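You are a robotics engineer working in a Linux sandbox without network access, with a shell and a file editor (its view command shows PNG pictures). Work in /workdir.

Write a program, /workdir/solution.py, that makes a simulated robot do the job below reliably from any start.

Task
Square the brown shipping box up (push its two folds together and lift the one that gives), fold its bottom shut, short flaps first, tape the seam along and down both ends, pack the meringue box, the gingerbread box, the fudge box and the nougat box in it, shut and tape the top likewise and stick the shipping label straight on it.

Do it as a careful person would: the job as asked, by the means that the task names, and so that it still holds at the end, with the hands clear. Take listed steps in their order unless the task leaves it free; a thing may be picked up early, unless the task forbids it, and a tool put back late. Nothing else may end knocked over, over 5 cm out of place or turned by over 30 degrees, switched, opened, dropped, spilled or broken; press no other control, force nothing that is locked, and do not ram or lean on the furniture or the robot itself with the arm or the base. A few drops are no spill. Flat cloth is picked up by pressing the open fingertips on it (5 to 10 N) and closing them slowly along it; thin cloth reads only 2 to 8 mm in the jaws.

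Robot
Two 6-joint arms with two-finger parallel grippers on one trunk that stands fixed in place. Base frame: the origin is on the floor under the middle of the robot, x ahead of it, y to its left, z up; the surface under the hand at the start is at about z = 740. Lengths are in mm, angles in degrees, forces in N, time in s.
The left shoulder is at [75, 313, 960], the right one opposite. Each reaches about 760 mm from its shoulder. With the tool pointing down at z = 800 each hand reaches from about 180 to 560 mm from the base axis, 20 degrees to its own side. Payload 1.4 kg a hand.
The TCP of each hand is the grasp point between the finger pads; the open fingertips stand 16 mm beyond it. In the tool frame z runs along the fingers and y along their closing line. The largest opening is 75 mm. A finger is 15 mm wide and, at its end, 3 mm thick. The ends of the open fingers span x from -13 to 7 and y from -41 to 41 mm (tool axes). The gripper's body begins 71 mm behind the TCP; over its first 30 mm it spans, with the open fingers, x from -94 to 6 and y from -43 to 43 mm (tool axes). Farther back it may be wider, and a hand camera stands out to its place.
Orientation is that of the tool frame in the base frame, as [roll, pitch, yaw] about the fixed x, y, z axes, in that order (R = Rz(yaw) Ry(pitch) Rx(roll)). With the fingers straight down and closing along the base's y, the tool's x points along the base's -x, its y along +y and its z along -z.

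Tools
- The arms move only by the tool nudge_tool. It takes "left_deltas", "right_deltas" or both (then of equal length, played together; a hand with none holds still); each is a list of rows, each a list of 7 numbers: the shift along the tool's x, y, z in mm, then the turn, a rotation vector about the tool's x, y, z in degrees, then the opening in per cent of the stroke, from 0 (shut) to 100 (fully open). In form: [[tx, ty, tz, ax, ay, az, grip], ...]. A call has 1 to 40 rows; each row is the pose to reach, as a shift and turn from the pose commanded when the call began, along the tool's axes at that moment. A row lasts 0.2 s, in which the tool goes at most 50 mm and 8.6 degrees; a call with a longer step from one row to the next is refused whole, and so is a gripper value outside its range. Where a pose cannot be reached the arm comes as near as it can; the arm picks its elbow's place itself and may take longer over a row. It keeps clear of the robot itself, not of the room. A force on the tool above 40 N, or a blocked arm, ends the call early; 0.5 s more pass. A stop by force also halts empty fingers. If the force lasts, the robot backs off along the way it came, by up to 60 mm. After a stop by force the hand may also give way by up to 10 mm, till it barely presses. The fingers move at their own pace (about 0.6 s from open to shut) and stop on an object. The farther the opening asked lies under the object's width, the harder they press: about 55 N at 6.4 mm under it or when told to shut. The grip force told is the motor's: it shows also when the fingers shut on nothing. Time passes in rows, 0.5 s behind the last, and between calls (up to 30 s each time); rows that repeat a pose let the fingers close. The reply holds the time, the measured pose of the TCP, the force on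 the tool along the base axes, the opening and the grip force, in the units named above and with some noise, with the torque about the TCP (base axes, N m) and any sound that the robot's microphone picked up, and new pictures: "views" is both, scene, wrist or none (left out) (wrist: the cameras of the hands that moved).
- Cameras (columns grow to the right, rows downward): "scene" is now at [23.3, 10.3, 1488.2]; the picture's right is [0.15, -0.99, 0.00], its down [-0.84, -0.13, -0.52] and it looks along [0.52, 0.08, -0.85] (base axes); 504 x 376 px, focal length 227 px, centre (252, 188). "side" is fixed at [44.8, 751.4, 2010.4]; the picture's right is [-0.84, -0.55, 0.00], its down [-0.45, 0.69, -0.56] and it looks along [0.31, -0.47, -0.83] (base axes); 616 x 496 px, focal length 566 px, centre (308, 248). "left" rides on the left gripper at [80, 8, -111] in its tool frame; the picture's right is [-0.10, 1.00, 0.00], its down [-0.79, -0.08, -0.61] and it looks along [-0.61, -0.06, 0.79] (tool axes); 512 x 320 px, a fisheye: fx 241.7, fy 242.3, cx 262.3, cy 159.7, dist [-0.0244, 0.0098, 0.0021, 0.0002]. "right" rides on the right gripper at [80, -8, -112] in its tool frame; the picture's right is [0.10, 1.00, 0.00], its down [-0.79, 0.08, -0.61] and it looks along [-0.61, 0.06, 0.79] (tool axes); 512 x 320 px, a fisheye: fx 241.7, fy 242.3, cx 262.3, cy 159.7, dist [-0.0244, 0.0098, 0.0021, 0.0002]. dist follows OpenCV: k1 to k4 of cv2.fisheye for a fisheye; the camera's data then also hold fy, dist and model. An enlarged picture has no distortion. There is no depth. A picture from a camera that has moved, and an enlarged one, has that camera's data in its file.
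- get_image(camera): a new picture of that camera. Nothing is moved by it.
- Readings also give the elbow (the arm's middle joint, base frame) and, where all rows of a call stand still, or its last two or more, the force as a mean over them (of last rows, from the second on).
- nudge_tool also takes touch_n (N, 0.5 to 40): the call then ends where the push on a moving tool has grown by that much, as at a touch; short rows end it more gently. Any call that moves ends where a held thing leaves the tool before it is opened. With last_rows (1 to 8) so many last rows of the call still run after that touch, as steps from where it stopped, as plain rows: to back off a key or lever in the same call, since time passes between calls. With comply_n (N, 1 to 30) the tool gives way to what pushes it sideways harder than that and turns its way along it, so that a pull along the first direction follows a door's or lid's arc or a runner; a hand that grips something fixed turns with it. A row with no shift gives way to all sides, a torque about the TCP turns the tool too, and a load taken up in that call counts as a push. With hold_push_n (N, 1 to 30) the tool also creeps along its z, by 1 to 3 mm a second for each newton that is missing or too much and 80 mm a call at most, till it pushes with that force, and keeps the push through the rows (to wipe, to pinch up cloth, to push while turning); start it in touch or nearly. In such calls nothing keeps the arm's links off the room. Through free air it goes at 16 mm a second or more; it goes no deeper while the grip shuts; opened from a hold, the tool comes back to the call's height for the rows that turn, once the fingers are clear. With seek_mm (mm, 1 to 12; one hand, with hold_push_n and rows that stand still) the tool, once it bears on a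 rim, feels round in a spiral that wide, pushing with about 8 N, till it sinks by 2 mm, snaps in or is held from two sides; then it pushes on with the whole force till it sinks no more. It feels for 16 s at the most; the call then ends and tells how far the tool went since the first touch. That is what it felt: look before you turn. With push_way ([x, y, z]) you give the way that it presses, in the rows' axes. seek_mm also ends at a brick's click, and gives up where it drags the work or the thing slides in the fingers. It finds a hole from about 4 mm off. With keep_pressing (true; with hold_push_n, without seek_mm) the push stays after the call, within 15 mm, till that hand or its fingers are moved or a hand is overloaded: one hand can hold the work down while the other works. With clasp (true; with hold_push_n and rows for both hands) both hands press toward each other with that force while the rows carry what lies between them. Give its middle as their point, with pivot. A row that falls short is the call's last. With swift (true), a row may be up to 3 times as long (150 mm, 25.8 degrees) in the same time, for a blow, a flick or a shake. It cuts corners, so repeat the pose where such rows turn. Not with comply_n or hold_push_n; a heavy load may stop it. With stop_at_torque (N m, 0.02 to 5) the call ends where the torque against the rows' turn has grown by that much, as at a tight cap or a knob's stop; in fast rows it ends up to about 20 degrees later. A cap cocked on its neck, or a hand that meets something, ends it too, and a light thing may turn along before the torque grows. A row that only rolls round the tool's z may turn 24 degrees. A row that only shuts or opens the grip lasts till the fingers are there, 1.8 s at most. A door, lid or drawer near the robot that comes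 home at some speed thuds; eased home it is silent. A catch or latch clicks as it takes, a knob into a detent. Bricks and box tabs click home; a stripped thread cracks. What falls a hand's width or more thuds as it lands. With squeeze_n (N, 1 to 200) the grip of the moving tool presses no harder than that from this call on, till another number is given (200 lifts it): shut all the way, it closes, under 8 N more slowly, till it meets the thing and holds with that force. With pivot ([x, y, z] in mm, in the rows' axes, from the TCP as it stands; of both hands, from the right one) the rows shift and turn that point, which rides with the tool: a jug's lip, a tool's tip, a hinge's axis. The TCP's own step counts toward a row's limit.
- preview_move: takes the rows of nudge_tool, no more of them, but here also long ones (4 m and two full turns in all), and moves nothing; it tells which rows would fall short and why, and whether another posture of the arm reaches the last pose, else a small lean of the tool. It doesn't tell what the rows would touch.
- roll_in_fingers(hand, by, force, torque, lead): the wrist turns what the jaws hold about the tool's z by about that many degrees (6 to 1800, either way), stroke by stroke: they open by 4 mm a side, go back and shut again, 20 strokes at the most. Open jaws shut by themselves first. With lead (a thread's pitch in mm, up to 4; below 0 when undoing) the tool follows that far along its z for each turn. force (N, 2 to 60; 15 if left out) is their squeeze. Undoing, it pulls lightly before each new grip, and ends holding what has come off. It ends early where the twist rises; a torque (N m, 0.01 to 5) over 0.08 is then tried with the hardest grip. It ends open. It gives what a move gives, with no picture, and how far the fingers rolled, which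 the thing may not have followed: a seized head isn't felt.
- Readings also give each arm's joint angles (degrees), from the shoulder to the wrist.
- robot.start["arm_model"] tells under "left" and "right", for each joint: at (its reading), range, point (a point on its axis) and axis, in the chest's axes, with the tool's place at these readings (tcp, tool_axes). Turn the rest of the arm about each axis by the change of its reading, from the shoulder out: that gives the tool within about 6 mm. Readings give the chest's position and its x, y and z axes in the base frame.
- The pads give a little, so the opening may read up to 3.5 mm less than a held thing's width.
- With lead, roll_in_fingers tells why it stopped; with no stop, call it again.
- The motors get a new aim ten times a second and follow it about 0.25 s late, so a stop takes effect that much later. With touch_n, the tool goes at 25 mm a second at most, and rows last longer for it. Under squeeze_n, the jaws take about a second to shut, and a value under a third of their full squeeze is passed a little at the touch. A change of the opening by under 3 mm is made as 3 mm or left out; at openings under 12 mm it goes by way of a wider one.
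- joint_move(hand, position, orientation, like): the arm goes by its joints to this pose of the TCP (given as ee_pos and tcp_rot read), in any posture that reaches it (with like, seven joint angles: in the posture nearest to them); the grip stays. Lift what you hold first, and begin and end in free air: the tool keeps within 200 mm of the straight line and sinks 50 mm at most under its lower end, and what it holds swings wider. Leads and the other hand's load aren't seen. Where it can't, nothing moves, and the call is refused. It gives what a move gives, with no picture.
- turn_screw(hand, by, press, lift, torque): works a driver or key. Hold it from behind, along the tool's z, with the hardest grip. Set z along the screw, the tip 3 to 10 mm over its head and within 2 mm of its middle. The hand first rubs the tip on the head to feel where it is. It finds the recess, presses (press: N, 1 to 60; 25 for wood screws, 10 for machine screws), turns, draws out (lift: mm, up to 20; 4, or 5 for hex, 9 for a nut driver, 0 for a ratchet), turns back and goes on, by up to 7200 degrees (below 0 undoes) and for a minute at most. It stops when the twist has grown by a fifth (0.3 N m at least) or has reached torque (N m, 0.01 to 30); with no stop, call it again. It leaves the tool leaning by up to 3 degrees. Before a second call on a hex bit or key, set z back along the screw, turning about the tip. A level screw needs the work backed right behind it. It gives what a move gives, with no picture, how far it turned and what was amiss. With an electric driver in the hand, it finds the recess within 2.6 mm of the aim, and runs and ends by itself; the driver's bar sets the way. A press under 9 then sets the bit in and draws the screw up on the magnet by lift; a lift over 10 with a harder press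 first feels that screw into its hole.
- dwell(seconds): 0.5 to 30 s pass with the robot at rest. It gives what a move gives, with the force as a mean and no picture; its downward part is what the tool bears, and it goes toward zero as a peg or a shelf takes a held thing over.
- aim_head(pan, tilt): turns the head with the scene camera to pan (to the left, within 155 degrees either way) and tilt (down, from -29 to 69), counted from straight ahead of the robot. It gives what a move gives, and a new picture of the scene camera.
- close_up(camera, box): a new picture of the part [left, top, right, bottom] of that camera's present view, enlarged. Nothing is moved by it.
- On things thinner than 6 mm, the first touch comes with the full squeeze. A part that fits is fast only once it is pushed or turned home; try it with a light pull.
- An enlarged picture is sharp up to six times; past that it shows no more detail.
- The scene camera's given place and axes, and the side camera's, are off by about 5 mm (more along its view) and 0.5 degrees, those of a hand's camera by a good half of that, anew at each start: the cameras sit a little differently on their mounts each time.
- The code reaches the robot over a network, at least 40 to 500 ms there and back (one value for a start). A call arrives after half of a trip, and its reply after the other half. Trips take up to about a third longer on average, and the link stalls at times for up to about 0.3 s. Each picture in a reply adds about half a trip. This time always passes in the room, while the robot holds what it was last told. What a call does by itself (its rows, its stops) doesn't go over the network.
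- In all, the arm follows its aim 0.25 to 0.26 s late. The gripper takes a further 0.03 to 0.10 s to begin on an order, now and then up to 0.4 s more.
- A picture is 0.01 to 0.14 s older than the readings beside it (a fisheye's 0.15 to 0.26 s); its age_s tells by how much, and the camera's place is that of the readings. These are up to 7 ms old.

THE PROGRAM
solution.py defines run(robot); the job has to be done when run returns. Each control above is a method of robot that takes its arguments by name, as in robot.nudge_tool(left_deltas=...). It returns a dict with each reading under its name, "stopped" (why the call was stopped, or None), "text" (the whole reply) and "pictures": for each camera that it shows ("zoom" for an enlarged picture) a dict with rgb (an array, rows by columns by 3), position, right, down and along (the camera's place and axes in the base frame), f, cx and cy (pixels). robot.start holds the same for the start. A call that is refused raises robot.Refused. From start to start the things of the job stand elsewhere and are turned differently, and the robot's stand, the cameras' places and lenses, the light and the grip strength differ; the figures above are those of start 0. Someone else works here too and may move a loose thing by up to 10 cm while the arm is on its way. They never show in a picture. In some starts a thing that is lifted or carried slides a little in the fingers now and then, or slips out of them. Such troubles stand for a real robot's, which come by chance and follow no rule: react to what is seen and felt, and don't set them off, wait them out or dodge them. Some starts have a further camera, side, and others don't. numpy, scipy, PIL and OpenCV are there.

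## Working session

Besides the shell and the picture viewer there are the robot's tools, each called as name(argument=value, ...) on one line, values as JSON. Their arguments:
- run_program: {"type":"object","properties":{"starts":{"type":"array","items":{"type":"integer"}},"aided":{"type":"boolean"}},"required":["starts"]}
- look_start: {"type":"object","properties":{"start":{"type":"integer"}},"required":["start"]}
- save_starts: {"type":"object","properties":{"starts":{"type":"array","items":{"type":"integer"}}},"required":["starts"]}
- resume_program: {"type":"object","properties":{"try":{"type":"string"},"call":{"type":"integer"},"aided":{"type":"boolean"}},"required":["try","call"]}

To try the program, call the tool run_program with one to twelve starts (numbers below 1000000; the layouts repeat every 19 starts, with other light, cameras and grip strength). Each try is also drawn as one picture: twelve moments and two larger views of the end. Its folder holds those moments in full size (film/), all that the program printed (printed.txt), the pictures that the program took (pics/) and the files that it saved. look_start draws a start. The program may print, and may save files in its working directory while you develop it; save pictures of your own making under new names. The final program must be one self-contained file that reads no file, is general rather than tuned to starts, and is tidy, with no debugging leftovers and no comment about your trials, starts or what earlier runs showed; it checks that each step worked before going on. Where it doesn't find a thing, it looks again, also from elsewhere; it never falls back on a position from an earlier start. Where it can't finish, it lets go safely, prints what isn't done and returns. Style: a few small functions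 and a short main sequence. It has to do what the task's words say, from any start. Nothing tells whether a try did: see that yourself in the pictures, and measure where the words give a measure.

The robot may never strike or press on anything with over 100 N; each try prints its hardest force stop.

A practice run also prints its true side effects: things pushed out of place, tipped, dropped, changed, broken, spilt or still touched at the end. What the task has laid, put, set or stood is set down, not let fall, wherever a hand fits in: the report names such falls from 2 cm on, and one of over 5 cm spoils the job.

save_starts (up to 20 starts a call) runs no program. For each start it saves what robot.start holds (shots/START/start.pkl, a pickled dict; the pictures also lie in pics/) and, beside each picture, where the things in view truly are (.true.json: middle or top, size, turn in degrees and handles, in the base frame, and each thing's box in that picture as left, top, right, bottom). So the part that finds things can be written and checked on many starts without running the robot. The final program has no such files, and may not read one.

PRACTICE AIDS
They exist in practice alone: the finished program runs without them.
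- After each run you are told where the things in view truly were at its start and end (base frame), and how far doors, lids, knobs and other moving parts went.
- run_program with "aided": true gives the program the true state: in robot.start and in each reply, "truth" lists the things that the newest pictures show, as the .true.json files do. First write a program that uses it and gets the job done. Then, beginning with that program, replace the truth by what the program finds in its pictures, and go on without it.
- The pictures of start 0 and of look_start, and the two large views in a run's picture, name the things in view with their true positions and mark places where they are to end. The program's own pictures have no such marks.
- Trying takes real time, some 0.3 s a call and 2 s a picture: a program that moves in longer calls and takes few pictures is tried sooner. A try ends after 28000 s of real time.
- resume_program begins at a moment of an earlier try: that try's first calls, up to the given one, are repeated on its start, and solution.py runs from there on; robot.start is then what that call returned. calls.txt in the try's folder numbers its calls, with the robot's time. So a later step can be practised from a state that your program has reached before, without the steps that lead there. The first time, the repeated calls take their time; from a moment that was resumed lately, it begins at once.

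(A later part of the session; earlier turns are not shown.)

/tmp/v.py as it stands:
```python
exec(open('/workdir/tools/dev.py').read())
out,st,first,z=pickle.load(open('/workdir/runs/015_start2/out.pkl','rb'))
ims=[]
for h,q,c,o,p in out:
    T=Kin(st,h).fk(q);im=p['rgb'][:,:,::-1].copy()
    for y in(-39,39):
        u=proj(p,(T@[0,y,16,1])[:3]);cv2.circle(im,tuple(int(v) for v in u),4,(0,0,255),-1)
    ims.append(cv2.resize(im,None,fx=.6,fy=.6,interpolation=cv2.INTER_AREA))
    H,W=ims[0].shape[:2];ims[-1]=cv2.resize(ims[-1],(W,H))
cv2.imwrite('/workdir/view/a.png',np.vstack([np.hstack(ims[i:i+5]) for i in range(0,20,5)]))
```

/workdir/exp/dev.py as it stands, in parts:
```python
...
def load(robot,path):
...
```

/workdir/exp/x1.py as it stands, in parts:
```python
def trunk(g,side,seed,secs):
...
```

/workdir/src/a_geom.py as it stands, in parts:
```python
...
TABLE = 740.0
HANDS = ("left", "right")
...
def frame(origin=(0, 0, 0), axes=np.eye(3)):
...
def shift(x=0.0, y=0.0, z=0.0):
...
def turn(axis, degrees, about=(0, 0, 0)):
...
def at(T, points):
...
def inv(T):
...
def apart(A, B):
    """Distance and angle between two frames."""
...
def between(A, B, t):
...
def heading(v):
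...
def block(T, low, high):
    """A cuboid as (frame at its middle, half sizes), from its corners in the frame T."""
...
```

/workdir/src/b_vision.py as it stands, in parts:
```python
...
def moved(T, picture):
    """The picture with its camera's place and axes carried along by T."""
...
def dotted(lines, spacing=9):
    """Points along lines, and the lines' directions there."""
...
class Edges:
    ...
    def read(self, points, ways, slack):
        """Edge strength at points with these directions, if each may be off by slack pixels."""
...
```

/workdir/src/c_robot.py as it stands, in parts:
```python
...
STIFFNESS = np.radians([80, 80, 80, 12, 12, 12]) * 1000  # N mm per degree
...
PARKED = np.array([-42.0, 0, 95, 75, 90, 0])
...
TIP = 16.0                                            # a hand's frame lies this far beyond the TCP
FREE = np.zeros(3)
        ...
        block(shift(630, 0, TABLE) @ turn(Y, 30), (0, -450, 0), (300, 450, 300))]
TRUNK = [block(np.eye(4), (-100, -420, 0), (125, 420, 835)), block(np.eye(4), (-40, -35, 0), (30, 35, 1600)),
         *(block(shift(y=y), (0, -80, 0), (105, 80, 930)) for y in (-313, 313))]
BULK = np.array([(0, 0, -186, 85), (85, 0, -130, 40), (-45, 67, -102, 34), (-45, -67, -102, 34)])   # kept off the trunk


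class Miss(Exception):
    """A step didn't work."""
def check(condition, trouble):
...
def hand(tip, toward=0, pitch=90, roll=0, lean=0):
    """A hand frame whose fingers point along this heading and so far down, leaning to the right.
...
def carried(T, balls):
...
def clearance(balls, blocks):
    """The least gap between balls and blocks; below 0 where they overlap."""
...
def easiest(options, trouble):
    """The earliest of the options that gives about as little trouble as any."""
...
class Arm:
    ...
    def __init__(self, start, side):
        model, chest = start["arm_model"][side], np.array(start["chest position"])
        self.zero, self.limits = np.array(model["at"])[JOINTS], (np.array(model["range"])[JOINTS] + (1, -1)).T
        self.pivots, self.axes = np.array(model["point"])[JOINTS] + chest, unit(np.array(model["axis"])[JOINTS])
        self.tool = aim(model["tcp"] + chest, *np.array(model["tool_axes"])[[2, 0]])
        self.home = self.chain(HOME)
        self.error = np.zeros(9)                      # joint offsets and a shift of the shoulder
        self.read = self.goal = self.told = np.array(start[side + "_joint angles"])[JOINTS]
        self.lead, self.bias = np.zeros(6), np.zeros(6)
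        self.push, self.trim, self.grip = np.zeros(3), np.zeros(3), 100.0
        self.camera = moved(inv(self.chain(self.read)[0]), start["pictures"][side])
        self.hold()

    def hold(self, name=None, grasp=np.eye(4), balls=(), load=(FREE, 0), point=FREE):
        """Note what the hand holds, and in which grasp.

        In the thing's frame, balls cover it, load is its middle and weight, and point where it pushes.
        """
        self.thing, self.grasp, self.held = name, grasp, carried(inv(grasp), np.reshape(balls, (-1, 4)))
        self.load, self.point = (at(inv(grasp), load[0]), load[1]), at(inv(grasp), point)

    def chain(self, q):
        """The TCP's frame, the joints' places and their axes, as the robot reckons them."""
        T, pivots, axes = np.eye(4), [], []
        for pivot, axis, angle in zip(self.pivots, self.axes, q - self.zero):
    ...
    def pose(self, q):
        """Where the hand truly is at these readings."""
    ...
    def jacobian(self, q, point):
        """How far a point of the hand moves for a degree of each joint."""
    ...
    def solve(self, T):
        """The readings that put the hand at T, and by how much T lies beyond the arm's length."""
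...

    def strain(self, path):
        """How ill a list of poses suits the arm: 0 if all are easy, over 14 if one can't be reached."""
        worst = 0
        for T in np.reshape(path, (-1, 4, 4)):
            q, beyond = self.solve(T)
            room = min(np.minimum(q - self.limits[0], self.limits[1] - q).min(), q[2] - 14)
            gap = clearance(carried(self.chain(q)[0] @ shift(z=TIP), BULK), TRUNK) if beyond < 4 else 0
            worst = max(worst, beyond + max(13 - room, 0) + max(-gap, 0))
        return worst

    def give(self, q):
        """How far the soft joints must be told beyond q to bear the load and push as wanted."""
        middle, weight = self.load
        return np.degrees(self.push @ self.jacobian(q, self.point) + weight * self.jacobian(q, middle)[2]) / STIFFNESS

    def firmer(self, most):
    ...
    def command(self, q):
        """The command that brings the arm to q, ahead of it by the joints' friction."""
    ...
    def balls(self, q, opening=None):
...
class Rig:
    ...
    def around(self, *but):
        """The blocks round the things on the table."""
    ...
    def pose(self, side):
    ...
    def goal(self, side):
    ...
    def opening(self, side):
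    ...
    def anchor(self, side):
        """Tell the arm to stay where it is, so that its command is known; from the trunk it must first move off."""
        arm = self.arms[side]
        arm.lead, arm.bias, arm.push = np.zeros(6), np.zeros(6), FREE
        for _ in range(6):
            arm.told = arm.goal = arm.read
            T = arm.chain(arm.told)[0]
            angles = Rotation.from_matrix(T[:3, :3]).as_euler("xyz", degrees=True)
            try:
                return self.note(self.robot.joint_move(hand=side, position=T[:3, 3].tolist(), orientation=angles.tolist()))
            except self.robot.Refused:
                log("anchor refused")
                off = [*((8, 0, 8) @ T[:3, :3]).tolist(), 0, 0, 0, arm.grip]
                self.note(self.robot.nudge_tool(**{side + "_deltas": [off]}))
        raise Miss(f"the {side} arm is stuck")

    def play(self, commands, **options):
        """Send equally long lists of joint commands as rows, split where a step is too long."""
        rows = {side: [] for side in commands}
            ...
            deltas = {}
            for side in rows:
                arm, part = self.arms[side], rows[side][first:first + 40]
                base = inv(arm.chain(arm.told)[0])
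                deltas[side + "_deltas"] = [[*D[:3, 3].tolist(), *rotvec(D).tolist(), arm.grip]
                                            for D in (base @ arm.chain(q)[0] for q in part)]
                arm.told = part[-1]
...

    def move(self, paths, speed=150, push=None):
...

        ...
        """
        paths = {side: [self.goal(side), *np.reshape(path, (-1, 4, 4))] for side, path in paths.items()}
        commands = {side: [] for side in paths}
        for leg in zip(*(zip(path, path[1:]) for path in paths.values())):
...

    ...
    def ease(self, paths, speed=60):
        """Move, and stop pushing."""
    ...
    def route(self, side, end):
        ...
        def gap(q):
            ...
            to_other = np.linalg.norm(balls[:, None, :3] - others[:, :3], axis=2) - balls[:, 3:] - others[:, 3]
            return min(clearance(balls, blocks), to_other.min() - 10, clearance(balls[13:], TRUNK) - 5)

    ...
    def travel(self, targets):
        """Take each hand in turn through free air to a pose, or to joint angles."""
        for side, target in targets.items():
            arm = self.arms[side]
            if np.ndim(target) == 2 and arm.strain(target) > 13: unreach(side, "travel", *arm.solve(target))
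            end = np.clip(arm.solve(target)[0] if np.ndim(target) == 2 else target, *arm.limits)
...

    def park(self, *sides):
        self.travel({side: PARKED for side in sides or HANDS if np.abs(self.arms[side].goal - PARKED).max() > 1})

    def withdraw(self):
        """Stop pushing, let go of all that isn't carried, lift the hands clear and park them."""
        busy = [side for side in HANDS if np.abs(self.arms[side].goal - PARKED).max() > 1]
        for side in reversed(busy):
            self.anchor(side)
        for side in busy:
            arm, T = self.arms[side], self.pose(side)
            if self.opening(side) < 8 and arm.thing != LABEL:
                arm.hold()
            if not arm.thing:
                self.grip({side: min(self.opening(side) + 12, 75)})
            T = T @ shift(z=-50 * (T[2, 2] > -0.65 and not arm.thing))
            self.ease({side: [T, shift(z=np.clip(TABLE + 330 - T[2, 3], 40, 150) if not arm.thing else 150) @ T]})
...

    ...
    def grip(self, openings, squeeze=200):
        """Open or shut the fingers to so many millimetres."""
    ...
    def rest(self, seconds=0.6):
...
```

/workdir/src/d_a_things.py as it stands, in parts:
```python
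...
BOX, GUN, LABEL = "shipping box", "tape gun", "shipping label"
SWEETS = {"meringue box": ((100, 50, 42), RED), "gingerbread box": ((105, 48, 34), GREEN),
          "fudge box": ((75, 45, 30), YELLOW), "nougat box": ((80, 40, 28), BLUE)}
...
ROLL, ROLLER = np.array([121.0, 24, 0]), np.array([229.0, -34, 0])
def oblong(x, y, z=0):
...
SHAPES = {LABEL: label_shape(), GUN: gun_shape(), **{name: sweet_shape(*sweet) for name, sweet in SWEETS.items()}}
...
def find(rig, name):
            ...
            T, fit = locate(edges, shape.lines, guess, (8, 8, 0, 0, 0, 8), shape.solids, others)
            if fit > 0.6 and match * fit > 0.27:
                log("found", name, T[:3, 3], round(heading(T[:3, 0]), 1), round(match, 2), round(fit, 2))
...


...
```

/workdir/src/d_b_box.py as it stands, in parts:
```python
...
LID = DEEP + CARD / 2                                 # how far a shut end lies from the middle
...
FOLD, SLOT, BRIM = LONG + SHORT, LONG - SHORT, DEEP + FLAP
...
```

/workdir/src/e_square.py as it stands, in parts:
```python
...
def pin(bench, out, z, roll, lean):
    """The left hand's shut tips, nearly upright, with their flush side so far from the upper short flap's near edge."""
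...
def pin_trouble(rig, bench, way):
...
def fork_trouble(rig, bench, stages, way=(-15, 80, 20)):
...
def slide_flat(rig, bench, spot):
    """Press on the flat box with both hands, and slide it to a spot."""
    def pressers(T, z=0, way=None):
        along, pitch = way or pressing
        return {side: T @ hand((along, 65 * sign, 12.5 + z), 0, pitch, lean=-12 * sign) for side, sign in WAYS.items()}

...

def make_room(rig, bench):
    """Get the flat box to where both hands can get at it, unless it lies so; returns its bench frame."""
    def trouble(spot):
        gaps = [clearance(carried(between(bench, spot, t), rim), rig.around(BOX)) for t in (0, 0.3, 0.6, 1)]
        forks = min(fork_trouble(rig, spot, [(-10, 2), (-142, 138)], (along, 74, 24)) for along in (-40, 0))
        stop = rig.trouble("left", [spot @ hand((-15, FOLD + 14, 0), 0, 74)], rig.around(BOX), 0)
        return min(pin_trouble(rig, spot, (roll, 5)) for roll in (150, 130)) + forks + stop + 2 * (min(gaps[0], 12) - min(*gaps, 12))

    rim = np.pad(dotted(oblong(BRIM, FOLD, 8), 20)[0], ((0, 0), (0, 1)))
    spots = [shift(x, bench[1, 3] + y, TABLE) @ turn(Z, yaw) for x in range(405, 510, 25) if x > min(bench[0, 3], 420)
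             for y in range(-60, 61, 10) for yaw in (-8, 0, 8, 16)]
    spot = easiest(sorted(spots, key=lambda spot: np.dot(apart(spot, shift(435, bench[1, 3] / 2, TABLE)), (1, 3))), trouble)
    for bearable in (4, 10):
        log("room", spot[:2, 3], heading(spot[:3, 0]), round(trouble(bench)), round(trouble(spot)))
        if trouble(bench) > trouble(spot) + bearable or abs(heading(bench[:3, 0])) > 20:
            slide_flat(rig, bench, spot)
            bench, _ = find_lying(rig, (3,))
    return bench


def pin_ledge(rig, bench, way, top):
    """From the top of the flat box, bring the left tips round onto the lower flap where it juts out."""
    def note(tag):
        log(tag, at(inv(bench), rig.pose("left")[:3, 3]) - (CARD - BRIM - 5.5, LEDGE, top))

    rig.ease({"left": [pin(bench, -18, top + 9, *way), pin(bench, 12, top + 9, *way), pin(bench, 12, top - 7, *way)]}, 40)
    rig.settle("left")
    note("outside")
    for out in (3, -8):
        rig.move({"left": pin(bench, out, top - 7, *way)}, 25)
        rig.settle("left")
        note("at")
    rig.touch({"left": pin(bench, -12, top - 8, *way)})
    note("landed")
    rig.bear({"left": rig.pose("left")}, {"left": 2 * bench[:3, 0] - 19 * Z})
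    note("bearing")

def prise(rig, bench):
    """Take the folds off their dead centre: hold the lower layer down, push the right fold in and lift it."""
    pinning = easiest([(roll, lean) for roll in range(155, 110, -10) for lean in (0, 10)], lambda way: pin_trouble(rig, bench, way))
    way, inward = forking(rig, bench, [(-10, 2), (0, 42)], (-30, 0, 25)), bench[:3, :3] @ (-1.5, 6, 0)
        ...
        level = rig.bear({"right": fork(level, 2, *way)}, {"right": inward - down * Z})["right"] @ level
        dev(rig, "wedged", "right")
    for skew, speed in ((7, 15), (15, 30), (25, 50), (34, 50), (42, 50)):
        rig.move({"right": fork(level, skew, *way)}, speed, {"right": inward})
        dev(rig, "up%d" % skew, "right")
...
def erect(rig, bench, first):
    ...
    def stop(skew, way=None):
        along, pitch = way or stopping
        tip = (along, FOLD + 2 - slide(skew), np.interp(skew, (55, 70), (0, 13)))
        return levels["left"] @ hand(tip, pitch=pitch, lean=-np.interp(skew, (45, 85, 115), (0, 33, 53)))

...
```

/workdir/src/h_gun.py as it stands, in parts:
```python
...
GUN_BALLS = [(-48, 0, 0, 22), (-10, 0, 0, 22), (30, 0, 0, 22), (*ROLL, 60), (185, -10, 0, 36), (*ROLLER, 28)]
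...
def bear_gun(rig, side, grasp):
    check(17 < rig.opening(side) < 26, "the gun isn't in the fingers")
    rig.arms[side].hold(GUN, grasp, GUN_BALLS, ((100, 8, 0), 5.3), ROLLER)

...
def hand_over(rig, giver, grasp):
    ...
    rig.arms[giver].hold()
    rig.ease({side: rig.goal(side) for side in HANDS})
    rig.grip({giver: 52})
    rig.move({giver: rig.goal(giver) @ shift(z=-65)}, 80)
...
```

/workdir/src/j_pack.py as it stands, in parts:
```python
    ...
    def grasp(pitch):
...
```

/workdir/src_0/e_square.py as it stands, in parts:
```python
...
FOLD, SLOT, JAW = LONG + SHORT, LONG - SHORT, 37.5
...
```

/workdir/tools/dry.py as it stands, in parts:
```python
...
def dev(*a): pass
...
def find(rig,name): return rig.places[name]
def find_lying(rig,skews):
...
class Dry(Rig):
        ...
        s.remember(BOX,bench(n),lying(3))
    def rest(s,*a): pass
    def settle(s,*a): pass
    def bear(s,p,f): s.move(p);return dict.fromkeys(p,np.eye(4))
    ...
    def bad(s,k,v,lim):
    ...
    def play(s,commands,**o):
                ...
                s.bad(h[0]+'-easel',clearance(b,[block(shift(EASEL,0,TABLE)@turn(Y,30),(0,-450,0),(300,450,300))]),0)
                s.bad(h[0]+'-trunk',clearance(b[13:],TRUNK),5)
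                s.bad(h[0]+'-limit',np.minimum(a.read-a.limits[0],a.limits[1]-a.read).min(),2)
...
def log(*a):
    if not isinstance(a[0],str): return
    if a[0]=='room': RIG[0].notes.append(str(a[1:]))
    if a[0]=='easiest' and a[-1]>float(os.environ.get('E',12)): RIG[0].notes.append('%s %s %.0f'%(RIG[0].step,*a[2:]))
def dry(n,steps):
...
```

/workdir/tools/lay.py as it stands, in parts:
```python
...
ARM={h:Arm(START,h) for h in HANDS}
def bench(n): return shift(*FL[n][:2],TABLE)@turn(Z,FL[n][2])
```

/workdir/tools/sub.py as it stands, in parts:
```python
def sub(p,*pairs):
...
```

```bash
cd /workdir
cat > /tmp/ed.py <<'EOF'
exec(open('tools/sub.py').read())
sub('src/c_robot.py',
'''TRUNK = [block(np.eye(4), (-100, -420, 0), (125, 420, 835)), block(np.eye(4), (-40, -35, 0), (30, 35, 1600)),
         *(block(shift(y=y), (0, -80, 0), (105, 80, 930)) for y in (-313, 313))]
BULK = np.array([(0, 0, -186, 85), (85, 0, -130, 40), (-45, 67, -102, 34), (-45, -67, -102, 34)])   # kept off the trunk
''',
'''TRUNK = [block(np.eye(4), (-100, -425, 0), (152, 425, 853)), block(np.eye(4), (-40, -35, 0), (30, 35, 1600)),
         *(block(shift(y=y), (0, -32, 0), (106, 32, 1000)) for y in (-300, 300))]
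BULK = np.array([(-44, 0, -176, 41), (90, 0, -139, 26), *((x, way * y, z, r) for way in (1, -1) for x, y, z, r in (
    (-77, 40, -77, 36), (-7, 45, -68, 32), (-6, 32, -19, 29)))])   # the balls of a hand that the robot keeps off its trunk
''',
'''        self.camera = moved(inv(self.chain(self.read)[0]), start["pictures"][side])
        self.hold()

    def hold(self, name=None, grasp=np.eye(4), balls=(), load=(FREE, 0), point=FREE):
        """Note what the hand holds, and in which grasp.

        In the thing's frame, balls cover it, load is its middle and weight, and point where it pushes.
        """
        self.thing, self.grasp, self.held = name, grasp, carried(inv(grasp), np.reshape(balls, (-1, 4)))
        self.load, self.point = (at(inv(grasp), load[0]), load[1]), at(inv(grasp), point)
''',
'''        self.camera = moved(inv(self.chain(self.read)[0]), start["pictures"][side])
        self.borne, self.middle, self.margin, self.adrift = 0, FREE, 13, False
        self.hold()

    def hold(self, name=None, grasp=np.eye(4), balls=(), weight=0, middle=FREE, point=FREE):
        """Note what the hand holds, and in which grasp.

        In the thing's frame, balls cover it, its weight acts at middle, and it pushes at point.
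        """
        self.thing, self.grasp, self.held = name, grasp, carried(inv(grasp), np.reshape(balls, (-1, 4)))
        self.weight, self.point = weight, at(inv(grasp), point)
        if weight:
            self.middle = at(inv(grasp), middle)
''',
'''    def strain(self, path):''',
'''    def leeway(self, q):
        """How far the hand and what it holds stay from the trunk."""
        return clearance(carried(self.chain(q)[0] @ shift(z=TIP), np.vstack([BULK, self.held])), TRUNK)

    def strain(self, path):''',
'''            gap = clearance(carried(self.chain(q)[0] @ shift(z=TIP), BULK), TRUNK) if beyond < 4 else 0
            worst = max(worst, beyond + max(13 - room, 0) + max(-gap, 0))
''',
'''            worst = max(worst, beyond + max(13 - room, 0) + max(self.margin - self.leeway(q), 0))
''',
'''        middle, weight = self.load
        return np.degrees(self.push @ self.jacobian(q, self.point) + weight * self.jacobian(q, middle)[2]) / STIFFNESS
''',
'''        torques = self.push @ self.jacobian(q, self.point) + self.borne * self.jacobian(q, self.middle)[2]
        return np.degrees(torques) / STIFFNESS
''',
'''        """Tell the arm to stay where it is, so that its command is known; from the trunk it must first move off."""
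        arm = self.arms[side]
        arm.lead, arm.bias, arm.push = np.zeros(6), np.zeros(6), FREE
        for _ in range(6):
            arm.told = arm.goal = arm.read
            T = arm.chain(arm.told)[0]
            angles = Rotation.from_matrix(T[:3, :3]).as_euler("xyz", degrees=True)
            try:
                return self.note(self.robot.joint_move(hand=side, position=T[:3, 3].tolist(), orientation=angles.tolist()))
            except self.robot.Refused:
                log("anchor refused")
                off = [*((8, 0, 8) @ T[:3, :3]).tolist(), 0, 0, 0, arm.grip]
                self.note(self.robot.nudge_tool(**{side + "_deltas": [off]}))
        raise Miss(f"the {side} arm is stuck")
''',
'''        """Tell the arm to stay where it is, so that its command is known; close to the robot's body that has to wait."""
        arm = self.arms[side]
        arm.lead, arm.bias, arm.push, arm.borne, arm.adrift = np.zeros(6), np.zeros(6), FREE, 0, False
        arm.told = arm.goal = arm.read
        T = arm.chain(arm.told)[0]
        angles = Rotation.from_matrix(T[:3, :3]).as_euler("xyz", degrees=True)
        try:
            self.note(self.robot.joint_move(hand=side, position=T[:3, 3].tolist(), orientation=angles.tolist()))
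        except self.robot.Refused:
            log("anchor refused")
            arm.adrift = True

    def take_up(self):
        """Tell the arms in two goes to bear what they now hold: a sudden change would pass for a blocked arm."""
        arms = {side: arm for side, arm in self.arms.items() if abs(arm.weight - arm.borne) > 0.1}
        for share in (0.5, 1) if arms else ():
            for arm in arms.values():
                arm.borne += share * (arm.weight - arm.borne)
            self.play({side: [arm.command(arm.goal)] for side, arm in arms.items()})
''',
'''                for side in rows:
                    self.anchor(side)
                return check(not reply["stopped"], reply["stopped"])
''',
'''                for side in rows:
                    self.arms[side].margin += 4 * (self.arms[side].leeway(self.arms[side].read) < 30)
                    self.anchor(side)
                raise Miss(reply["stopped"] or "an arm can't get there")
''',
'''        paths = {side: [self.goal(side), *np.reshape(path, (-1, 4, 4))] for side, path in paths.items()}
''',
'''        self.take_up()
        paths = {side: [self.goal(side), *np.reshape(path, (-1, 4, 4))] for side, path in paths.items()}
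''',
'''to_other.min() - 10, clearance(balls[13:], TRUNK) - 5)''','''to_other.min() - 10, arm.leeway(q) + 5)''',
'''        for side, target in targets.items():
            arm = self.arms[side]
            if np.ndim''','''        self.take_up()
        for side, target in targets.items():
            arm = self.arms[side]
            if np.ndim''',
'''        self.travel({side: PARKED for side in sides or HANDS if np.abs(self.arms[side].goal - PARKED).max() > 1})
''',
'''        for side in self.busy(sides or HANDS):
            self.travel({side: PARKED})
            if self.arms[side].adrift:
                self.anchor(side)
''',
'''    def park(self, *sides):''',
'''    def busy(self, sides):
        return [side for side in sides if np.abs(self.arms[side].goal - PARKED).max() > 3]

    def park(self, *sides):''',
'''        busy = [side for side in HANDS if np.abs(self.arms[side].goal - PARKED).max() > 1]
        for side in reversed(busy):
            self.anchor(side)
        for side in busy:
            arm, T = self.arms[side], self.pose(side)
            if self.opening(side) < 8 and arm.thing != LABEL:
                arm.hold()
            if not arm.thing:
                self.grip({side: min(self.opening(side) + 12, 75)})
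''',
'''        busy = self.busy(HANDS)
        for side in reversed(busy):
            arm = self.arms[side]
            if self.opening(side) < 8 and arm.thing != LABEL:
                arm.hold()
            arm.goal = arm.read
            self.ease({side: self.pose(side)})
        for side in sorted(busy, key=lambda side: self.arms[side].weight):
            arm, T = self.arms[side], self.pose(side)
            if not arm.thing:
                self.grip({side: min(self.opening(side) + 16, 75)})
''')
sub('src/h_gun.py','hold(GUN, grasp, GUN_BALLS, ((100, 8, 0), 5.3), ROLLER)','hold(GUN, grasp, GUN_BALLS, 5.3, (100, 8, 0), ROLLER)',
'''    rig.ease({side: rig.goal(side) for side in HANDS})
    rig.grip({giver: 52})''','''    rig.take_up()
    rig.grip({giver: 52})''',
'''    arm.hold()
    rig.ease({"right": T})
    rig.rest()
''','''    arm.hold()
    rig.take_up()
''')
sub('src/d_a_things.py',
'''            if fit > 0.6 and match * fit > 0.27:''','''            if fit > 0.6 and match * fit > 0.27 and clearance(carried(T, np.array([(0, 0, 5, 5)])), rig.around(name)) > 0:''')
sub('src/e_square.py',
'''along, 65 * sign, 12.5 + z''','''along, 90 * sign, 12.5 + z''',
'''        gaps = [clearance(carried(between(bench, spot, t), rim), rig.around(BOX)) for t in (0, 0.3, 0.6, 1)]
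        forks = min(fork_trouble(rig, spot, [(-10, 2), (-142, 138)], (along, 74, 24)) for along in (-40, 0))
        stop = rig.trouble("left", [spot @ hand((-15, FOLD + 14, 0), 0, 74)], rig.around(BOX), 0)
        return min(pin_trouble(rig, spot, (roll, 5)) for roll in (150, 130)) + forks + stop + 2 * (min(gaps[0], 12) - min(*gaps, 12))

    rim = np.pad(dotted(oblong(BRIM, FOLD, 8), 20)[0], ((0, 0), (0, 1)))
    spots = [shift(x, bench[1, 3] + y, TABLE) @ turn(Z, yaw) for x in range(405, 510, 25) if x > min(bench[0, 3], 420)
             for y in range(-60, 61, 10) for yaw in (-8, 0, 8, 16)]
    spot = easiest(sorted(spots, key=lambda spot: np.dot(apart(spot, shift(435, bench[1, 3] / 2, TABLE)), (1, 3))), trouble)
    for bearable in (4, 10):
        log("room", spot[:2, 3], heading(spot[:3, 0]), round(trouble(bench)), round(trouble(spot)))
        if trouble(bench) > trouble(spot) + bearable or abs(heading(bench[:3, 0])) > 20:
''',
'''        """With the box at a spot, or a little off it."""
        gaps = [clearance(carried(between(bench, spot, t), rim), columns) for t in (0, 0.3, 0.6, 1)]
        forks = min(fork_trouble(rig, spot, [(-14, 2), (-142, 138)], (along, 74, 24)) for along in (-30, 0))
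        stop = min(rig.trouble("left", [spot @ hand((along, FOLD + 24, 0), 0, 78)], rig.around(BOX), 0) for along in (-15, -38))
        pins = min(pin_trouble(rig, spot @ shift(-5), (roll, 0)) for roll in (155, 145))
        log("terms", round(pins), round(forks), round(stop), np.round(gaps)) if spot is shown_spot else None
        return pins + forks + stop + 2 * (min(gaps[0], 12) - min(*gaps, 12)) + max(depth(spot) - max(depth(bench), 590), 0)

    def depth(T):
        return carried(T, rim)[:, 0].max()

    shown_spot = None
    rim, columns = np.pad(dotted(oblong(BRIM, FOLD), 20)[0], ((0, 0), (0, 1))), [(T, half + 200 * Z) for T, half in rig.around(BOX)]
    spots = [shift(x, bench[1, 3] + y, TABLE) @ turn(Z, yaw) for x in range(395, 500, 15) if x > min(bench[0, 3] - 8, 430)
             for y in range(-60, 61, 15) for yaw in range(-24, 17, 8)]
    spot = easiest(sorted(spots, key=lambda spot: np.dot(apart(spot, shift(445, bench[1, 3] / 2, TABLE)), (1, 3))), trouble)
    shown_spot = spot
    for bearable in (4, 7, 12):
        log("room", spot[:2, 3], heading(spot[:3, 0]), round(trouble(bench)), round(trouble(spot)))
        if trouble(bench) > trouble(spot) + bearable or abs(heading(bench[:3, 0])) > 27:
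''',
'''for roll in range(155, 110, -10) for lean in (0, 10)]''','''for roll in (155, 150, 145, 140) for lean in (0, 8)]''',
'''        dev(rig, "wedged", "right")
''','''        dev(rig, "wedged", "right")
        check((inv(bench) @ level)[1, 3] < 17, "the box slides from under the left hand")
''',
'''np.interp(skew, (55, 70), (0, 13)))''','''np.interp(skew, (55, 70), (0, 22)))''',
'''np.interp(skew, (45, 85, 115), (0, 33, 53))''','''np.interp(skew, (55, 85, 115), (0, 33, 53))''',
)
sub('tools/dry.py',"s.bad(h[0]+'-trunk',clearance(b[13:],TRUNK),5)","s.bad(h[0]+'-trunk',a.leeway(a.read),5)",
"if a[0]=='room': RIG[0].notes.append(str(a[1:]))","if a[0] in('room','terms') and len(RIG[0].notes)<2: RIG[0].notes.append(' '.join(map(str,a[1:])))",
"    def rest(s,*a): pass","    def rest(s,*a): pass\n    def take_up(s): pass")
EOF
python3 /tmp/ed.py && time E=8 python3 tools/dry.py 'range(19)' '[3]'
```

```text
0  ['0 5 0 [-10.  11.  -6.  -4.]', '[485.  50.] 0.0 36 5']
1  ['3square  10', '2 7 0 [15. 23. 31. 29.]']
2  ['3square  23', '2 17 4 [32. 24. 28. 34.]', '3square [25, 92, 16] 8']
3  ['0 0 0 [43. 49. 44. 41.]', '[455.   5.] 0.0 32 0']
4  ['3square  18', '0 17 0 [37. 47. 49. 43.]']
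5  ['3square  13', '4 0 3 [20. 23. 22. 12.]']
6  ['3square  28', '10 0 0 [30. 21. 16. 14.]', '3square [140, 0] 10']
7 3square l-limit 0 prise:112 ['3square  35', '30 0 0 [36. 33. 26. 15.]', '3square [140, 0] 31']
8  ['0 0 0 [41. 49. 57. 36.]', '[455. -97.] 0.0 45 0']
9  ['1 0 0 [43. 25. 20. 43.]', '[470.  83.] 0.0 52 1']
10  ['2 0 3 [51. 34. 32. 34.]', '[455.  51.] 0.0 154 5']
11  ['2 0 0 [21. 18. 19. 22.]', '[455.  65.] 0.0 30 2']
12  ['0 0 0 [34. 38. 34. 27.]', '[455. -40.] 0.0 33 0']
13 3square l-limit 0 prise:112 ['3square  40', '20 0 0 [21. 21. 19. 15.]', '3square [140, 0] 19']
14  ['1 0 0 [ 5. 13. 17. 12.]', '[455.   6.] -8.0 33 1']
15  ['3square  15', '2 0 9 [23. 19. 13. 11.]']
16  ['0 0 0 [30. 36. 36. 32.]', '[470. -46.] 8.0 26 0']
17  ['3square  11', '0 6 0 [4. 2. 2. 3.]']
18  ['3square  18', '1 17 0 [38. 46. 41. 29.]']
real	0m56.367s
user	0m56.176s
sys	0m0.267s
```

```bash
cd /workdir && cat > /tmp/p1.py <<'EOF'
exec(open('tools/lay.py').read())
a=ARM['left']
for s,(x,y,yaw),roll in ((2,(424.3,58.9,-2.5),145),(4,(403.7,-6.3,-1.7),155),(6,(399.5,-71,-15.5),155),(6,(441.3,-40.5,-13.3),145)):
    for err in (np.zeros(9),)+((np.load(f'cache/{s}_left.npy'),)):
        a.error=err;b=shift(x,y,TABLE)@turn(Z,yaw);q=a.solve(pin(b,12,5.5,roll,0))[0];print(s,round(a.leeway(q)),q,err)
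a.error=np.zeros(9)
for yaw in (-24,-12,0,12):
  print('yaw',yaw)
  for x in (410,425,440,455,470):
    print(x,end=': ')
    for y in (-120,-80,-40,0,40,80,120):
        b=shift(x,y,TABLE)@turn(Z,yaw);q=a.solve(pin(b,12,5.5,150,0))[0]
        print('%3.0f/%4.0f'%(a.leeway(q),q[5]),end='  ')
    print()
EOF
python3 /tmp/p1.py; grep -E "^room|^search 3|^easiest" runs/097_start{0,8,14,15}/log.txt | cut -c1-120
```

```text
2 -11 [ 55.7  20.3 146.9   2.4 103.5 -93. ] [0. 0. 0. 0. 0. 0. 0. 0. 0.]
2 -9 [ 55.8  20.6 146.6   1.2 103.3 -89.9] [ 0.5 -0.1  1.   0.5  0.4 -2.5  3.6 -0.6  2.1]
4 -30 [ 65.5  26.3 134.1  13.4 102.5 -91.9] [0. 0. 0. 0. 0. 0. 0. 0. 0.]
4 -29 [ 65.8  25.6 134.6  10.9 102.2 -90.6] [-0.2  0.1  0.8  1.7  0.4 -1.2  2.6 -4.6  0.9]
6 -10 [  64.    28.2  130.8   11.7  100.4 -107.3] [0. 0. 0. 0. 0. 0. 0. 0. 0.]
6 -20 [ 67.7  28.9 128.8   9.  102.9 -96.3] [-0.5 -0.1  1.1  3.4 -1.9 -7.9 14.   9.1  1.5]
6 22 [  57.2   28.6  131.7    7.3  101.7 -102.4] [0. 0. 0. 0. 0. 0. 0. 0. 0.]
6 15 [ 60.9  29.1 130.2   4.5 104.3 -91.4] [-0.5 -0.1  1.1  3.4 -1.9 -7.9 14.   9.1  1.5]
yaw -24
410:  18/-113   18/-117   18/-121   18/-127   18/-134   18/-144   18/-155  
425:  33/-115   33/-119   33/-124   33/-129   33/-137   33/-146   33/-157  
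440:  48/-117   48/-121   48/-126   48/-132   48/-139   48/-148   48/-158  
455:  63/-119   63/-123   63/-128   63/-134   63/-141   63/-149   63/-159  
470:  78/-121   78/-125   78/-130   78/-136   78/-143   78/-151   78/-160  
yaw -12
410:  -9/ -95   -9/ -97   -9/-101   -9/-105   -9/-110   -9/-118   -9/-127  
425:   6/ -97    6/-100    6/-103    6/-108    6/-113    6/-121    6/-130  
440:  21/ -99   21/-102   21/-106   21/-110   21/-116   21/-123   21/-132  
455:  36/-101   36/-104   36/-108   36/-113   36/-118   36/-126   36/-134  
470:  51/-103   51/-106   51/-110   51/-115   51/-121   51/-128   51/-136  
yaw 0
410: -27/ -78  -27/ -80  -27/ -82  -27/ -85  -27/ -89  -27/ -94  -27/-101  
425: -12/ -80  -12/ -82  -12/ -85  -12/ -88  -12/ -92  -12/ -98  -12/-105  
440:   3/ -82    3/ -84    3/ -87    3/ -91    3/ -95    3/-101    3/-108  
455:  18/ -84   18/ -87   18/ -90   18/ -93   18/ -98   18/-103   18/-110  
470:  33/ -86   33/ -89   33/ -92   33/ -96   33/-100   33/-106   33/-113  
yaw 12
410: -33/ -63  -33/ -65  -33/ -67  -33/ -69  -33/ -72  -33/ -75  -33/ -80  
425: -18/ -65  -18/ -67  -18/ -69  -18/ -71  -18/ -75  -18/ -78  -18/ -84  
440:  -3/ -67   -3/ -69   -3/ -71   -3/ -74   -3/ -77   -3/ -81   -3/ -87  
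455:  12/ -69   12/ -71   12/ -73   12/ -76   12/ -80   12/ -84   12/ -89  
470:  27/ -71   27/ -73   27/ -75   27/ -78   27/ -82   27/ -86   27/ -92  
runs/097_start0/log.txt:search 3 [455.1  14.4 740. ] -29.2 0.47 0.95 3:1.47
runs/097_start0/log.txt:search 3 [452.7  13.7 740. ] -29.2 0.51 0.93 3:1.51 11:1.30 20:1.12
runs/097_start0/log.txt:easiest 10  0.4
runs/097_start0/log.txt:room [430.    3.7] -8.0 20 0
runs/097_start0/log.txt:easiest 0 [0, 75] 0.0
runs/097_start0/log.txt:search 3 [439.1   7.5 740. ] -16.1 0.49 0.92 3:1.49
runs/097_start0/log.txt:room [430.    3.7] -8.0 0 0
runs/097_start0/log.txt:easiest 4 [135, 0] 4.0
runs/097_start0/log.txt:easiest 3 [-30, 78, 24] 0.7
runs/097_start0/log.txt:easiest 0 [-15, 85] 0.0
runs/097_start0/log.txt:easiest 0 [-15, 85, 24] 0.0
runs/097_start0/log.txt:easiest 0 [-15, 85] 0.0
runs/097_start0/log.txt:easiest 0 [-15, 85, 24] 0.0
runs/097_start8/log.txt:search 3 [ 419.4 -154.1  740. ] 13.1 0.43 0.91 3:1.43
runs/097_start8/log.txt:search 3 [ 420.6 -153.5  740. ] 12.8 0.52 0.84 3:1.52
runs/097_start8/log.txt:search 3 [ 419.5 -154.2  740. ] 13.0 0.46 0.9 3:1.46
runs/097_start8/log.txt:search 3 [ 420.3 -154.   740. ] 12.9 0.49 0.91 3:1.49 11:1.26 20:1.18
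runs/097_start8/log.txt:easiest 0  0.0
runs/097_start8/log.txt:room [430. -94.] 0.0 9 0
runs/097_start8/log.txt:easiest 0 [0, 75] 0.0
runs/097_start8/log.txt:search 3 [ 430.7 -107.2  740. ] 2.7 0.47 0.92 3:1.47
runs/097_start8/log.txt:room [430. -94.] 0.0 0 0
runs/097_start8/log.txt:easiest 0 [155, 0] 0.0
runs/097_start8/log.txt:easiest 0 [-30, 85, 24] 0.0
runs/097_start8/log.txt:easiest 0 [-15, 85] 0.0
runs/097_start8/log.txt:easiest 0 [-15, 85, 24] 0.0
runs/097_start14/log.txt:search 3 [456.8  -9.4 740. ] 16.1 0.41 0.86 3:1.41
runs/097_start14/log.txt:search 3 [460.1  -8.9 740. ] 16.0 0.47 0.9 3:1.47 11:1.25 20:1.11
runs/097_start14/log.txt:easiest 1  0.0
runs/097_start14/log.txt:room [430.    1.1] 0.0 31 0
runs/097_start14/log.txt:easiest 0 [0, 75] 0.0
runs/097_start14/log.txt:search 3 [448.2  -4.3 740. ] 12.4 0.46 0.9 3:1.46
runs/097_start14/log.txt:room [430.    1.1] 0.0 31 0
runs/097_start14/log.txt:easiest 0 [0, 75] 0.0
runs/097_start14/log.txt:search 3 [440.   -2.4 740. ] 9.8 0.45 0.9 3:1.45
runs/097_start14/log.txt:easiest 0 [155, 0] 0.0
runs/097_start14/log.txt:easiest 33 [-30, 54, 16] 18.4
runs/097_start14/log.txt:easiest 0 [-15, 85] 0.0
runs/097_start14/log.txt:easiest 2 [-38, 85, 24] 0.4
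runs/097_start15/log.txt:search 3 [425.5  57.9 740. ] -0.1 0.48 0.92 3:1.48
runs/097_start15/log.txt:search 3 [424.6  57.8 740. ] -0.2 0.48 0.91 3:1.48 11:1.27 20:1.14
runs/097_start15/log.txt:easiest 10  0.4
runs/097_start15/log.txt:room [430.   27.8] -8.0 4 0
runs/097_start15/log.txt:room [430.   27.8] -8.0 4 0
runs/097_start15/log.txt:easiest 0 [155, 0] 0.0
runs/097_start15/log.txt:easiest 3 [-30, 78, 24] 0.7
runs/097_start15/log.txt:easiest 7 [35, 78] 2.3
runs/097_start15/log.txt:easiest 0 [-15, 85, 24] 0.0
```

```bash
cd /workdir && cat > /tmp/p2.py <<'EOF'
import sys;a=sys.argv[1];sys.argv=['x'];exec(open('tools/dry.py').read())
for n in eval(a):
    rig=Dry(n);RIG[0]=rig;b=bench(n);rim=np.pad(dotted(oblong(BRIM, FOLD), 20)[0], ((0, 0), (0, 1)));columns=[(T, half + 200 * Z) for T, half in rig.around(BOX)]
    R=[]
    for x in (425,440,455,470):
      for y in range(-60,61,15):
        for yaw in (-16,-8,0,8):
            spot=shift(x,b[1,3]+y,TABLE)@turn(Z,yaw)
            gaps=min(clearance(carried(between(b, spot, t), rim), columns) for t in (0.3, 0.6, 1))
            f1=min(fork_trouble(rig, spot, [(-14, 2)], (along, 74, 24)) for along in (-30, 0));f2=min(fork_trouble(rig, spot, [(-142, 138)], (along, 74, 24)) for along in (-30, 0))
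            stop = min(rig.trouble("left", [spot @ hand((along, FOLD + 24, 0), 0, 78)], rig.around(BOX), 0) for along in (-15, -38))
            pins = min(pin_trouble(rig, spot @ shift(-5), (roll, 0)) for roll in (155, 145))
            d=max(carried(spot,rim)[:,0].max()-max(carried(b,rim)[:,0].max(),590),0)
            R.append((pins+max(f1,f2)+stop+2*max(12-gaps,0)+d,x,round(b[1,3]+y),yaw,*map(round,(pins,f1,f2,stop,gaps,d))))
    print(n,'sum x y yaw pin f1 f2 stop gap depth')
    for r in sorted(R)[:4]:print('  ',round(r[0]),r[1:])
EOF
python3 /tmp/p2.py '(2,4,6,7,13,15,18)'
```

```text
2 sum x y yaw pin f1 f2 stop gap depth
   23 (455, 55, 0, 2, 17, 0, 4, 24, 0)
   23 (455, 40, 0, 2, 21, 0, 0, 28, 0)
   26 (425, 55, -8, 23, 0, 0, 3, 29, 0)
   27 (455, 70, 0, 2, 7, 0, 18, 19, 0)
4 sum x y yaw pin f1 f2 stop gap depth
   17 (455, -65, 0, 0, 17, 0, 0, 43, 0)
   17 (455, -80, 0, 0, 17, 0, 0, 28, 0)
   18 (455, -50, 0, 0, 15, 0, 3, 44, 0)
   19 (425, -65, -16, 9, 0, 0, 0, 33, 11)
6 sum x y yaw pin f1 f2 stop gap depth
   30 (440, -69, -8, 4, 0, 0, 3, 2, 5)
   32 (440, -84, -8, 4, 0, 0, 3, 2, 5)
   35 (425, -69, -8, 19, 0, 0, 6, 7, 0)
   36 (425, -84, -8, 19, 0, 0, 3, 5, 0)
7 sum x y yaw pin f1 f2 stop gap depth
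   39 (470, 59, -8, 10, 0, 0, 0, -3, 0)
   40 (470, 89, -16, 29, 0, 0, 0, 6, 0)
   42 (455, 59, -8, 8, 0, 0, 0, -5, 0)
   46 (440, 59, -8, 9, 0, 0, 0, -7, 0)
13 sum x y yaw pin f1 f2 stop gap depth
   40 (440, 47, 0, 15, 0, 0, 8, 3, 0)
   45 (455, 47, 0, 2, 0, 0, 23, 2, 0)
   54 (440, 32, 8, 22, 0, 0, 1, -2, 5)
   57 (425, 47, 0, 30, 0, 0, 3, 0, 0)
15 sum x y yaw pin f1 f2 stop gap depth
   15 (455, 65, 0, 2, 0, 0, 9, 11, 0)
   20 (440, 20, -8, 8, 7, 0, 0, 22, 5)
   22 (440, 35, -8, 8, 0, 0, 10, 27, 5)
   23 (425, 20, -8, 23, 0, 0, 0, 21, 0)
18 sum x y yaw pin f1 f2 stop gap depth
   18 (455, 20, 0, 1, 17, 0, 0, 29, 0)
   19 (470, 50, 0, 0, 5, 0, 3, 38, 11)
   19 (455, 35, 0, 2, 17, 0, 0, 42, 0)
   20 (455, 50, 0, 2, 15, 0, 3, 37, 0)
```

```bash
cd /workdir && python3 - <<'EOF'
s=open('src/e_square.py').read()
i=s.index('def make_room');j=s.index('def pin_ledge')
s=s[:i]+'''def make_room(rig, bench):
    """Get the flat box to where both hands can get at it, unless it lies so; returns its bench frame."""
    def gap(spot, *but):
        return clearance(carried(spot, rim), [(T, half + 200 * Z) for T, half in rig.around(BOX, *but)])

    def crowding(spot, *but):
        gaps = [min(gap(between(bench, spot, t), *but), 12) for t in (0, 0.3, 0.6, 1)]
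        return gaps[0] - min(gaps)

    def trouble(spot):
        forks = min(fork_trouble(rig, spot, [(-14, 2), (-142, 138)], (along, 78, 24)) for along in (-30, 25))
        stop = min(rig.trouble("left", [spot @ hand((along, FOLD + 24, 0), 0, 78)], rig.around(BOX), 0) for along in (-15, -38))
        pins = min(pin_trouble(rig, spot, (roll, 0)) for roll in (155, 145))
        log("terms", *map(round, (pins, forks, stop, crowding(spot, *SWEETS), crowding(spot)))) if spot is shown_spot else None
        too_far = max(carried(spot, rim)[:, 0].max() - max(carried(bench, rim)[:, 0].max(), 590), 0)
        return 1.5 * pins + forks + stop + too_far + 1.5 * crowding(spot, *SWEETS) + 0.3 * crowding(spot)

    shown_spot = None
    rim = np.pad(dotted(oblong(BRIM, FOLD), 20)[0], ((0, 0), (0, 1)))
    spots = [shift(x, bench[1, 3] + y, TABLE) @ turn(Z, yaw) for x in range(425, 490, 15)
             for y in range(-60, 61, 12) for yaw in (-16, -8, 0, 8)]
    spot = easiest(sorted(spots, key=lambda spot: np.dot(apart(spot, shift(455, bench[1, 3] / 2, TABLE)), (1, 3))), trouble)
    shown_spot = spot
    for bearable in (5, 10, 16):
        log("room", spot[:2, 3], heading(spot[:3, 0]), round(trouble(bench)), round(trouble(spot)))
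        if trouble(bench) < trouble(spot) + bearable and abs(heading(bench[:3, 0])) < 22:
            break
        slide_flat(rig, bench, spot)
        bench, _ = find_lying(rig, (3,))
        for name in SWEETS:
            if gap(bench, *set(SHAPES) - {name}) < 5:
                find(rig, name)
    return bench


'''+s[j:]
open('src/e_square.py','w').write(s)
EOF
sed -i "s/len(RIG\[0\].notes)<2/len(RIG[0].notes)<4/" tools/dry.py; time E=8 python3 tools/dry.py 'range(19)' '[3,4]'
```

```text
0  ['0 2 0 0 0', '[470.  53.] 0.0 54 2', '0 2 0 0 0', '0 2 0 0 0']
1  ['0 6 0 0 0', '[455.  76.] 0.0 30 6', '0 6 0 0 0', '0 6 0 0 0']
2 3square r-tap 5 prise:123 ['3square  16', '0 16 0 0 0', '[455.  43.] 0.0 138 16', '0 16 0 0 0', '3square [25, 92, 16] 13']
3  ['0 0 0 0 0', '[470.  -1.] 0.0 19 0', '0 0 0 0 0', '0 0 0 0 0']
4  ['0 0 3 0 0', '[455. -50.] 0.0 114 3', '0 0 3 0 0', '0 0 3 0 0']
5  ['3square  15', '3 3 2 0 0', '[440. -47.] -8.0 156 14', '3 3 2 0 0']
6  ['3square  24', '2 0 3 7 7', '[440. -78.] -8.0 90 23', '2 0 3 7 7']
7  ['3square  10', '0 2 0 0 27', '[455.  80.] 0.0 64 10', '0 2 0 0 27']
8  ['0 0 0 0 0', '[455. -97.] 0.0 52 0', '0 0 0 0 0', '0 0 0 0 0']
9  ['0 0 0 0 0', '[455.  77.] 0.0 77 0', '0 0 0 0 0', '0 0 0 0 0']
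10  ['0 3 0 0 0', '[455.  42.] 0.0 190 3', '0 3 0 0 0', '0 3 0 0 0']
11  ['0 0 0 0 0', '[455.  62.] 0.0 39 0', '0 0 0 0 0', '0 0 0 0 0']
12  ['0 0 0 0 0', '[455. -40.] 0.0 30 0', '0 0 0 0 0', '0 0 0 0 0']
13  ['3square  19', '0 9 0 0 32', '[455.  -4.] 0.0 153 18', '0 9 0 0 32']
14  ['1 0 0 0 0', '[455.   3.] -8.0 16 1', '1 0 0 0 0', '1 0 0 0 0']
15 3square l-gin 6 erect:167 ['3square  10', '0 0 9 0 0', '[455.  62.] 0.0 38 9', '0 0 9 0 0']
16  ['0 0 0 0 0', '[455. -55.] 0.0 26 0', '0 0 0 0 0', '0 0 0 0 0']
17  ['0 2 0 2 6', '[470. -22.] 0.0 23 6', '0 2 0 2 6', '0 2 0 0 0']
18  ['0 3 0 0 0', '[455.  38.] 0.0 113 3', '0 3 0 0 0', '0 3 0 0 0']
real	0m49.348s
user	0m49.034s
sys	0m0.191s
```

```bash
cd /workdir && (E=9 python3 tools/dry.py 'range(0,19,2)' 'range(5,19)' > /tmp/d0.txt &  E=9 python3 tools/dry.py 'range(1,19,2)' 'range(5,19)' > /tmp/d1.txt; wait); sort -n /tmp/d0.txt /tmp/d1.txt | cut -c1-900
```

```text
0 7tape r-easel -32 lift_gun:66; 8put_gu r-easel -34 put_gun:94; 16tape r-easel -32 lift_gun:66; 17put_gu r-easel -34 put_gun:94 
1  
2  ['12pack [78] 11']
3  
4 8put_gu r-trunk -2 put_gun:94; 17put_gu r-trunk -2 put_gun:94; 18stick_ arms -9 dab:49 ['8put_gu  21', '17put_gu  21']
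5  
6 7tape l-reach -1 hold_down:31; 7tape l-limit 0 hold_down:31; 16tape r-limit 1 roll:67 
7  
8 7tape r-easel -19 lift_gun:66; 7tape l-reach -1 hold_down:31; 7tape l-limit 0 hold_down:31; 8put_gu r-easel -22 put_gun:94; 16tape r-easel -19 lift_gun:66; 17put_gu r-easel -22 put_gun:94 
9  
10 10pack l-trunk -11 take_sweet:24; 13pack r-trunk -9 take_sweet:24 ['10pack [57] 25', '13pack [78] 28']
11  
12  
13 8put_gu r-trunk -2 put_gun:94; 17put_gu r-trunk -2 put_gun:94 ['8put_gu  23', '17put_gu  23']
14  ['8put_gu  19']
15  
16 8put_gu r-trunk -2 put_gun:94; 17put_gu r-trunk -2 put_gun:94; 18stick_ arms -9 dab:49 ['8put_gu  21', '17put_gu  21']
17 7tape r-easel -66 lift_gun:66; 8put_gu r-easel -69 put_gun:94; 16tape r-easel -66 lift_gun:66; 17put_gu r-easel -69 put_gun:94 
18 8put_gu r-trunk -2 put_gun:94; 17put_gu r-trunk -2 put_gun:94 ['8put_gu  22', '17put_gu  22']
```

```bash
cd /workdir && cat > /tmp/p3.py <<'EOF'
import sys;sys.argv=['x'];exec(open('tools/dry.py').read())
a=ARM['left']
for y in (-45,-25,-5,25):
  for h in (BRIM,LID):
    seat=shift(442,y,TABLE+h)@turn(Z,67)
    for z in (45,0):
        T=shift(z=z)@seat @ hand((58, 15, LID + 2), -160, 62, -60);print(y,h,z,a.solve(T),round(a.strain(T)))
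EOF
python3 /tmp/p3.py
```

```text
-45 131.0 45 (array([27.1, 60.6, 13.7, 93.4, 64.6, -3.1]), 4.683797228963385) 24
-45 131.0 0 (array([27.1, 49.5, 45.6, 72.6, 64.6, -3.1]), 0) 0
-45 52.5 45 (array([27.1, 48.6, 54.9, 64.2, 64.6, -3.1]), 0) 0
-45 52.5 0 (array([27.1, 49.7, 63.3, 54.8, 64.6, -3.1]), 0) 0
-25 131.0 45 (array([25. , 51.8, 30.8, 86.1, 64.2, -5.4]), 0) 12
-25 131.0 0 (array([25. , 46.7, 50.7, 71.4, 64.2, -5.4]), 0) 0
-25 52.5 45 (array([25. , 46.2, 59.1, 63.4, 64.2, -5.4]), 0) 0
-25 52.5 0 (array([25. , 47.6, 66.9, 54.2, 64.2, -5.4]), 0) 0
-5 131.0 45 (array([22.8, 47.9, 37.9, 84. , 63.8, -7.8]), 0) 10
-5 131.0 0 (array([22.8, 44.4, 54.7, 70.8, 63.8, -7.8]), 0) 0
-5 52.5 45 (array([22.8, 44.2, 62.5, 63. , 63.8, -7.8]), 0) 0
-5 52.5 0 (array([22.8, 45.8, 70. , 53.9, 63.8, -7.8]), 0) 0
25 131.0 45 (array([ 19.3,  44.1,  44.6,  82.8,  63.2, -11.7]), 0) 9
25 131.0 0 (array([ 19.3,  41.7,  59.2,  70.6,  63.2, -11.7]), 0) 0
25 52.5 45 (array([ 19.3,  41.8,  66.6,  63.1,  63.2, -11.7]), 0) 0
25 52.5 0 (array([ 19.3,  43.7,  73.7,  54.1,  63.2, -11.7]), 0) 0
```

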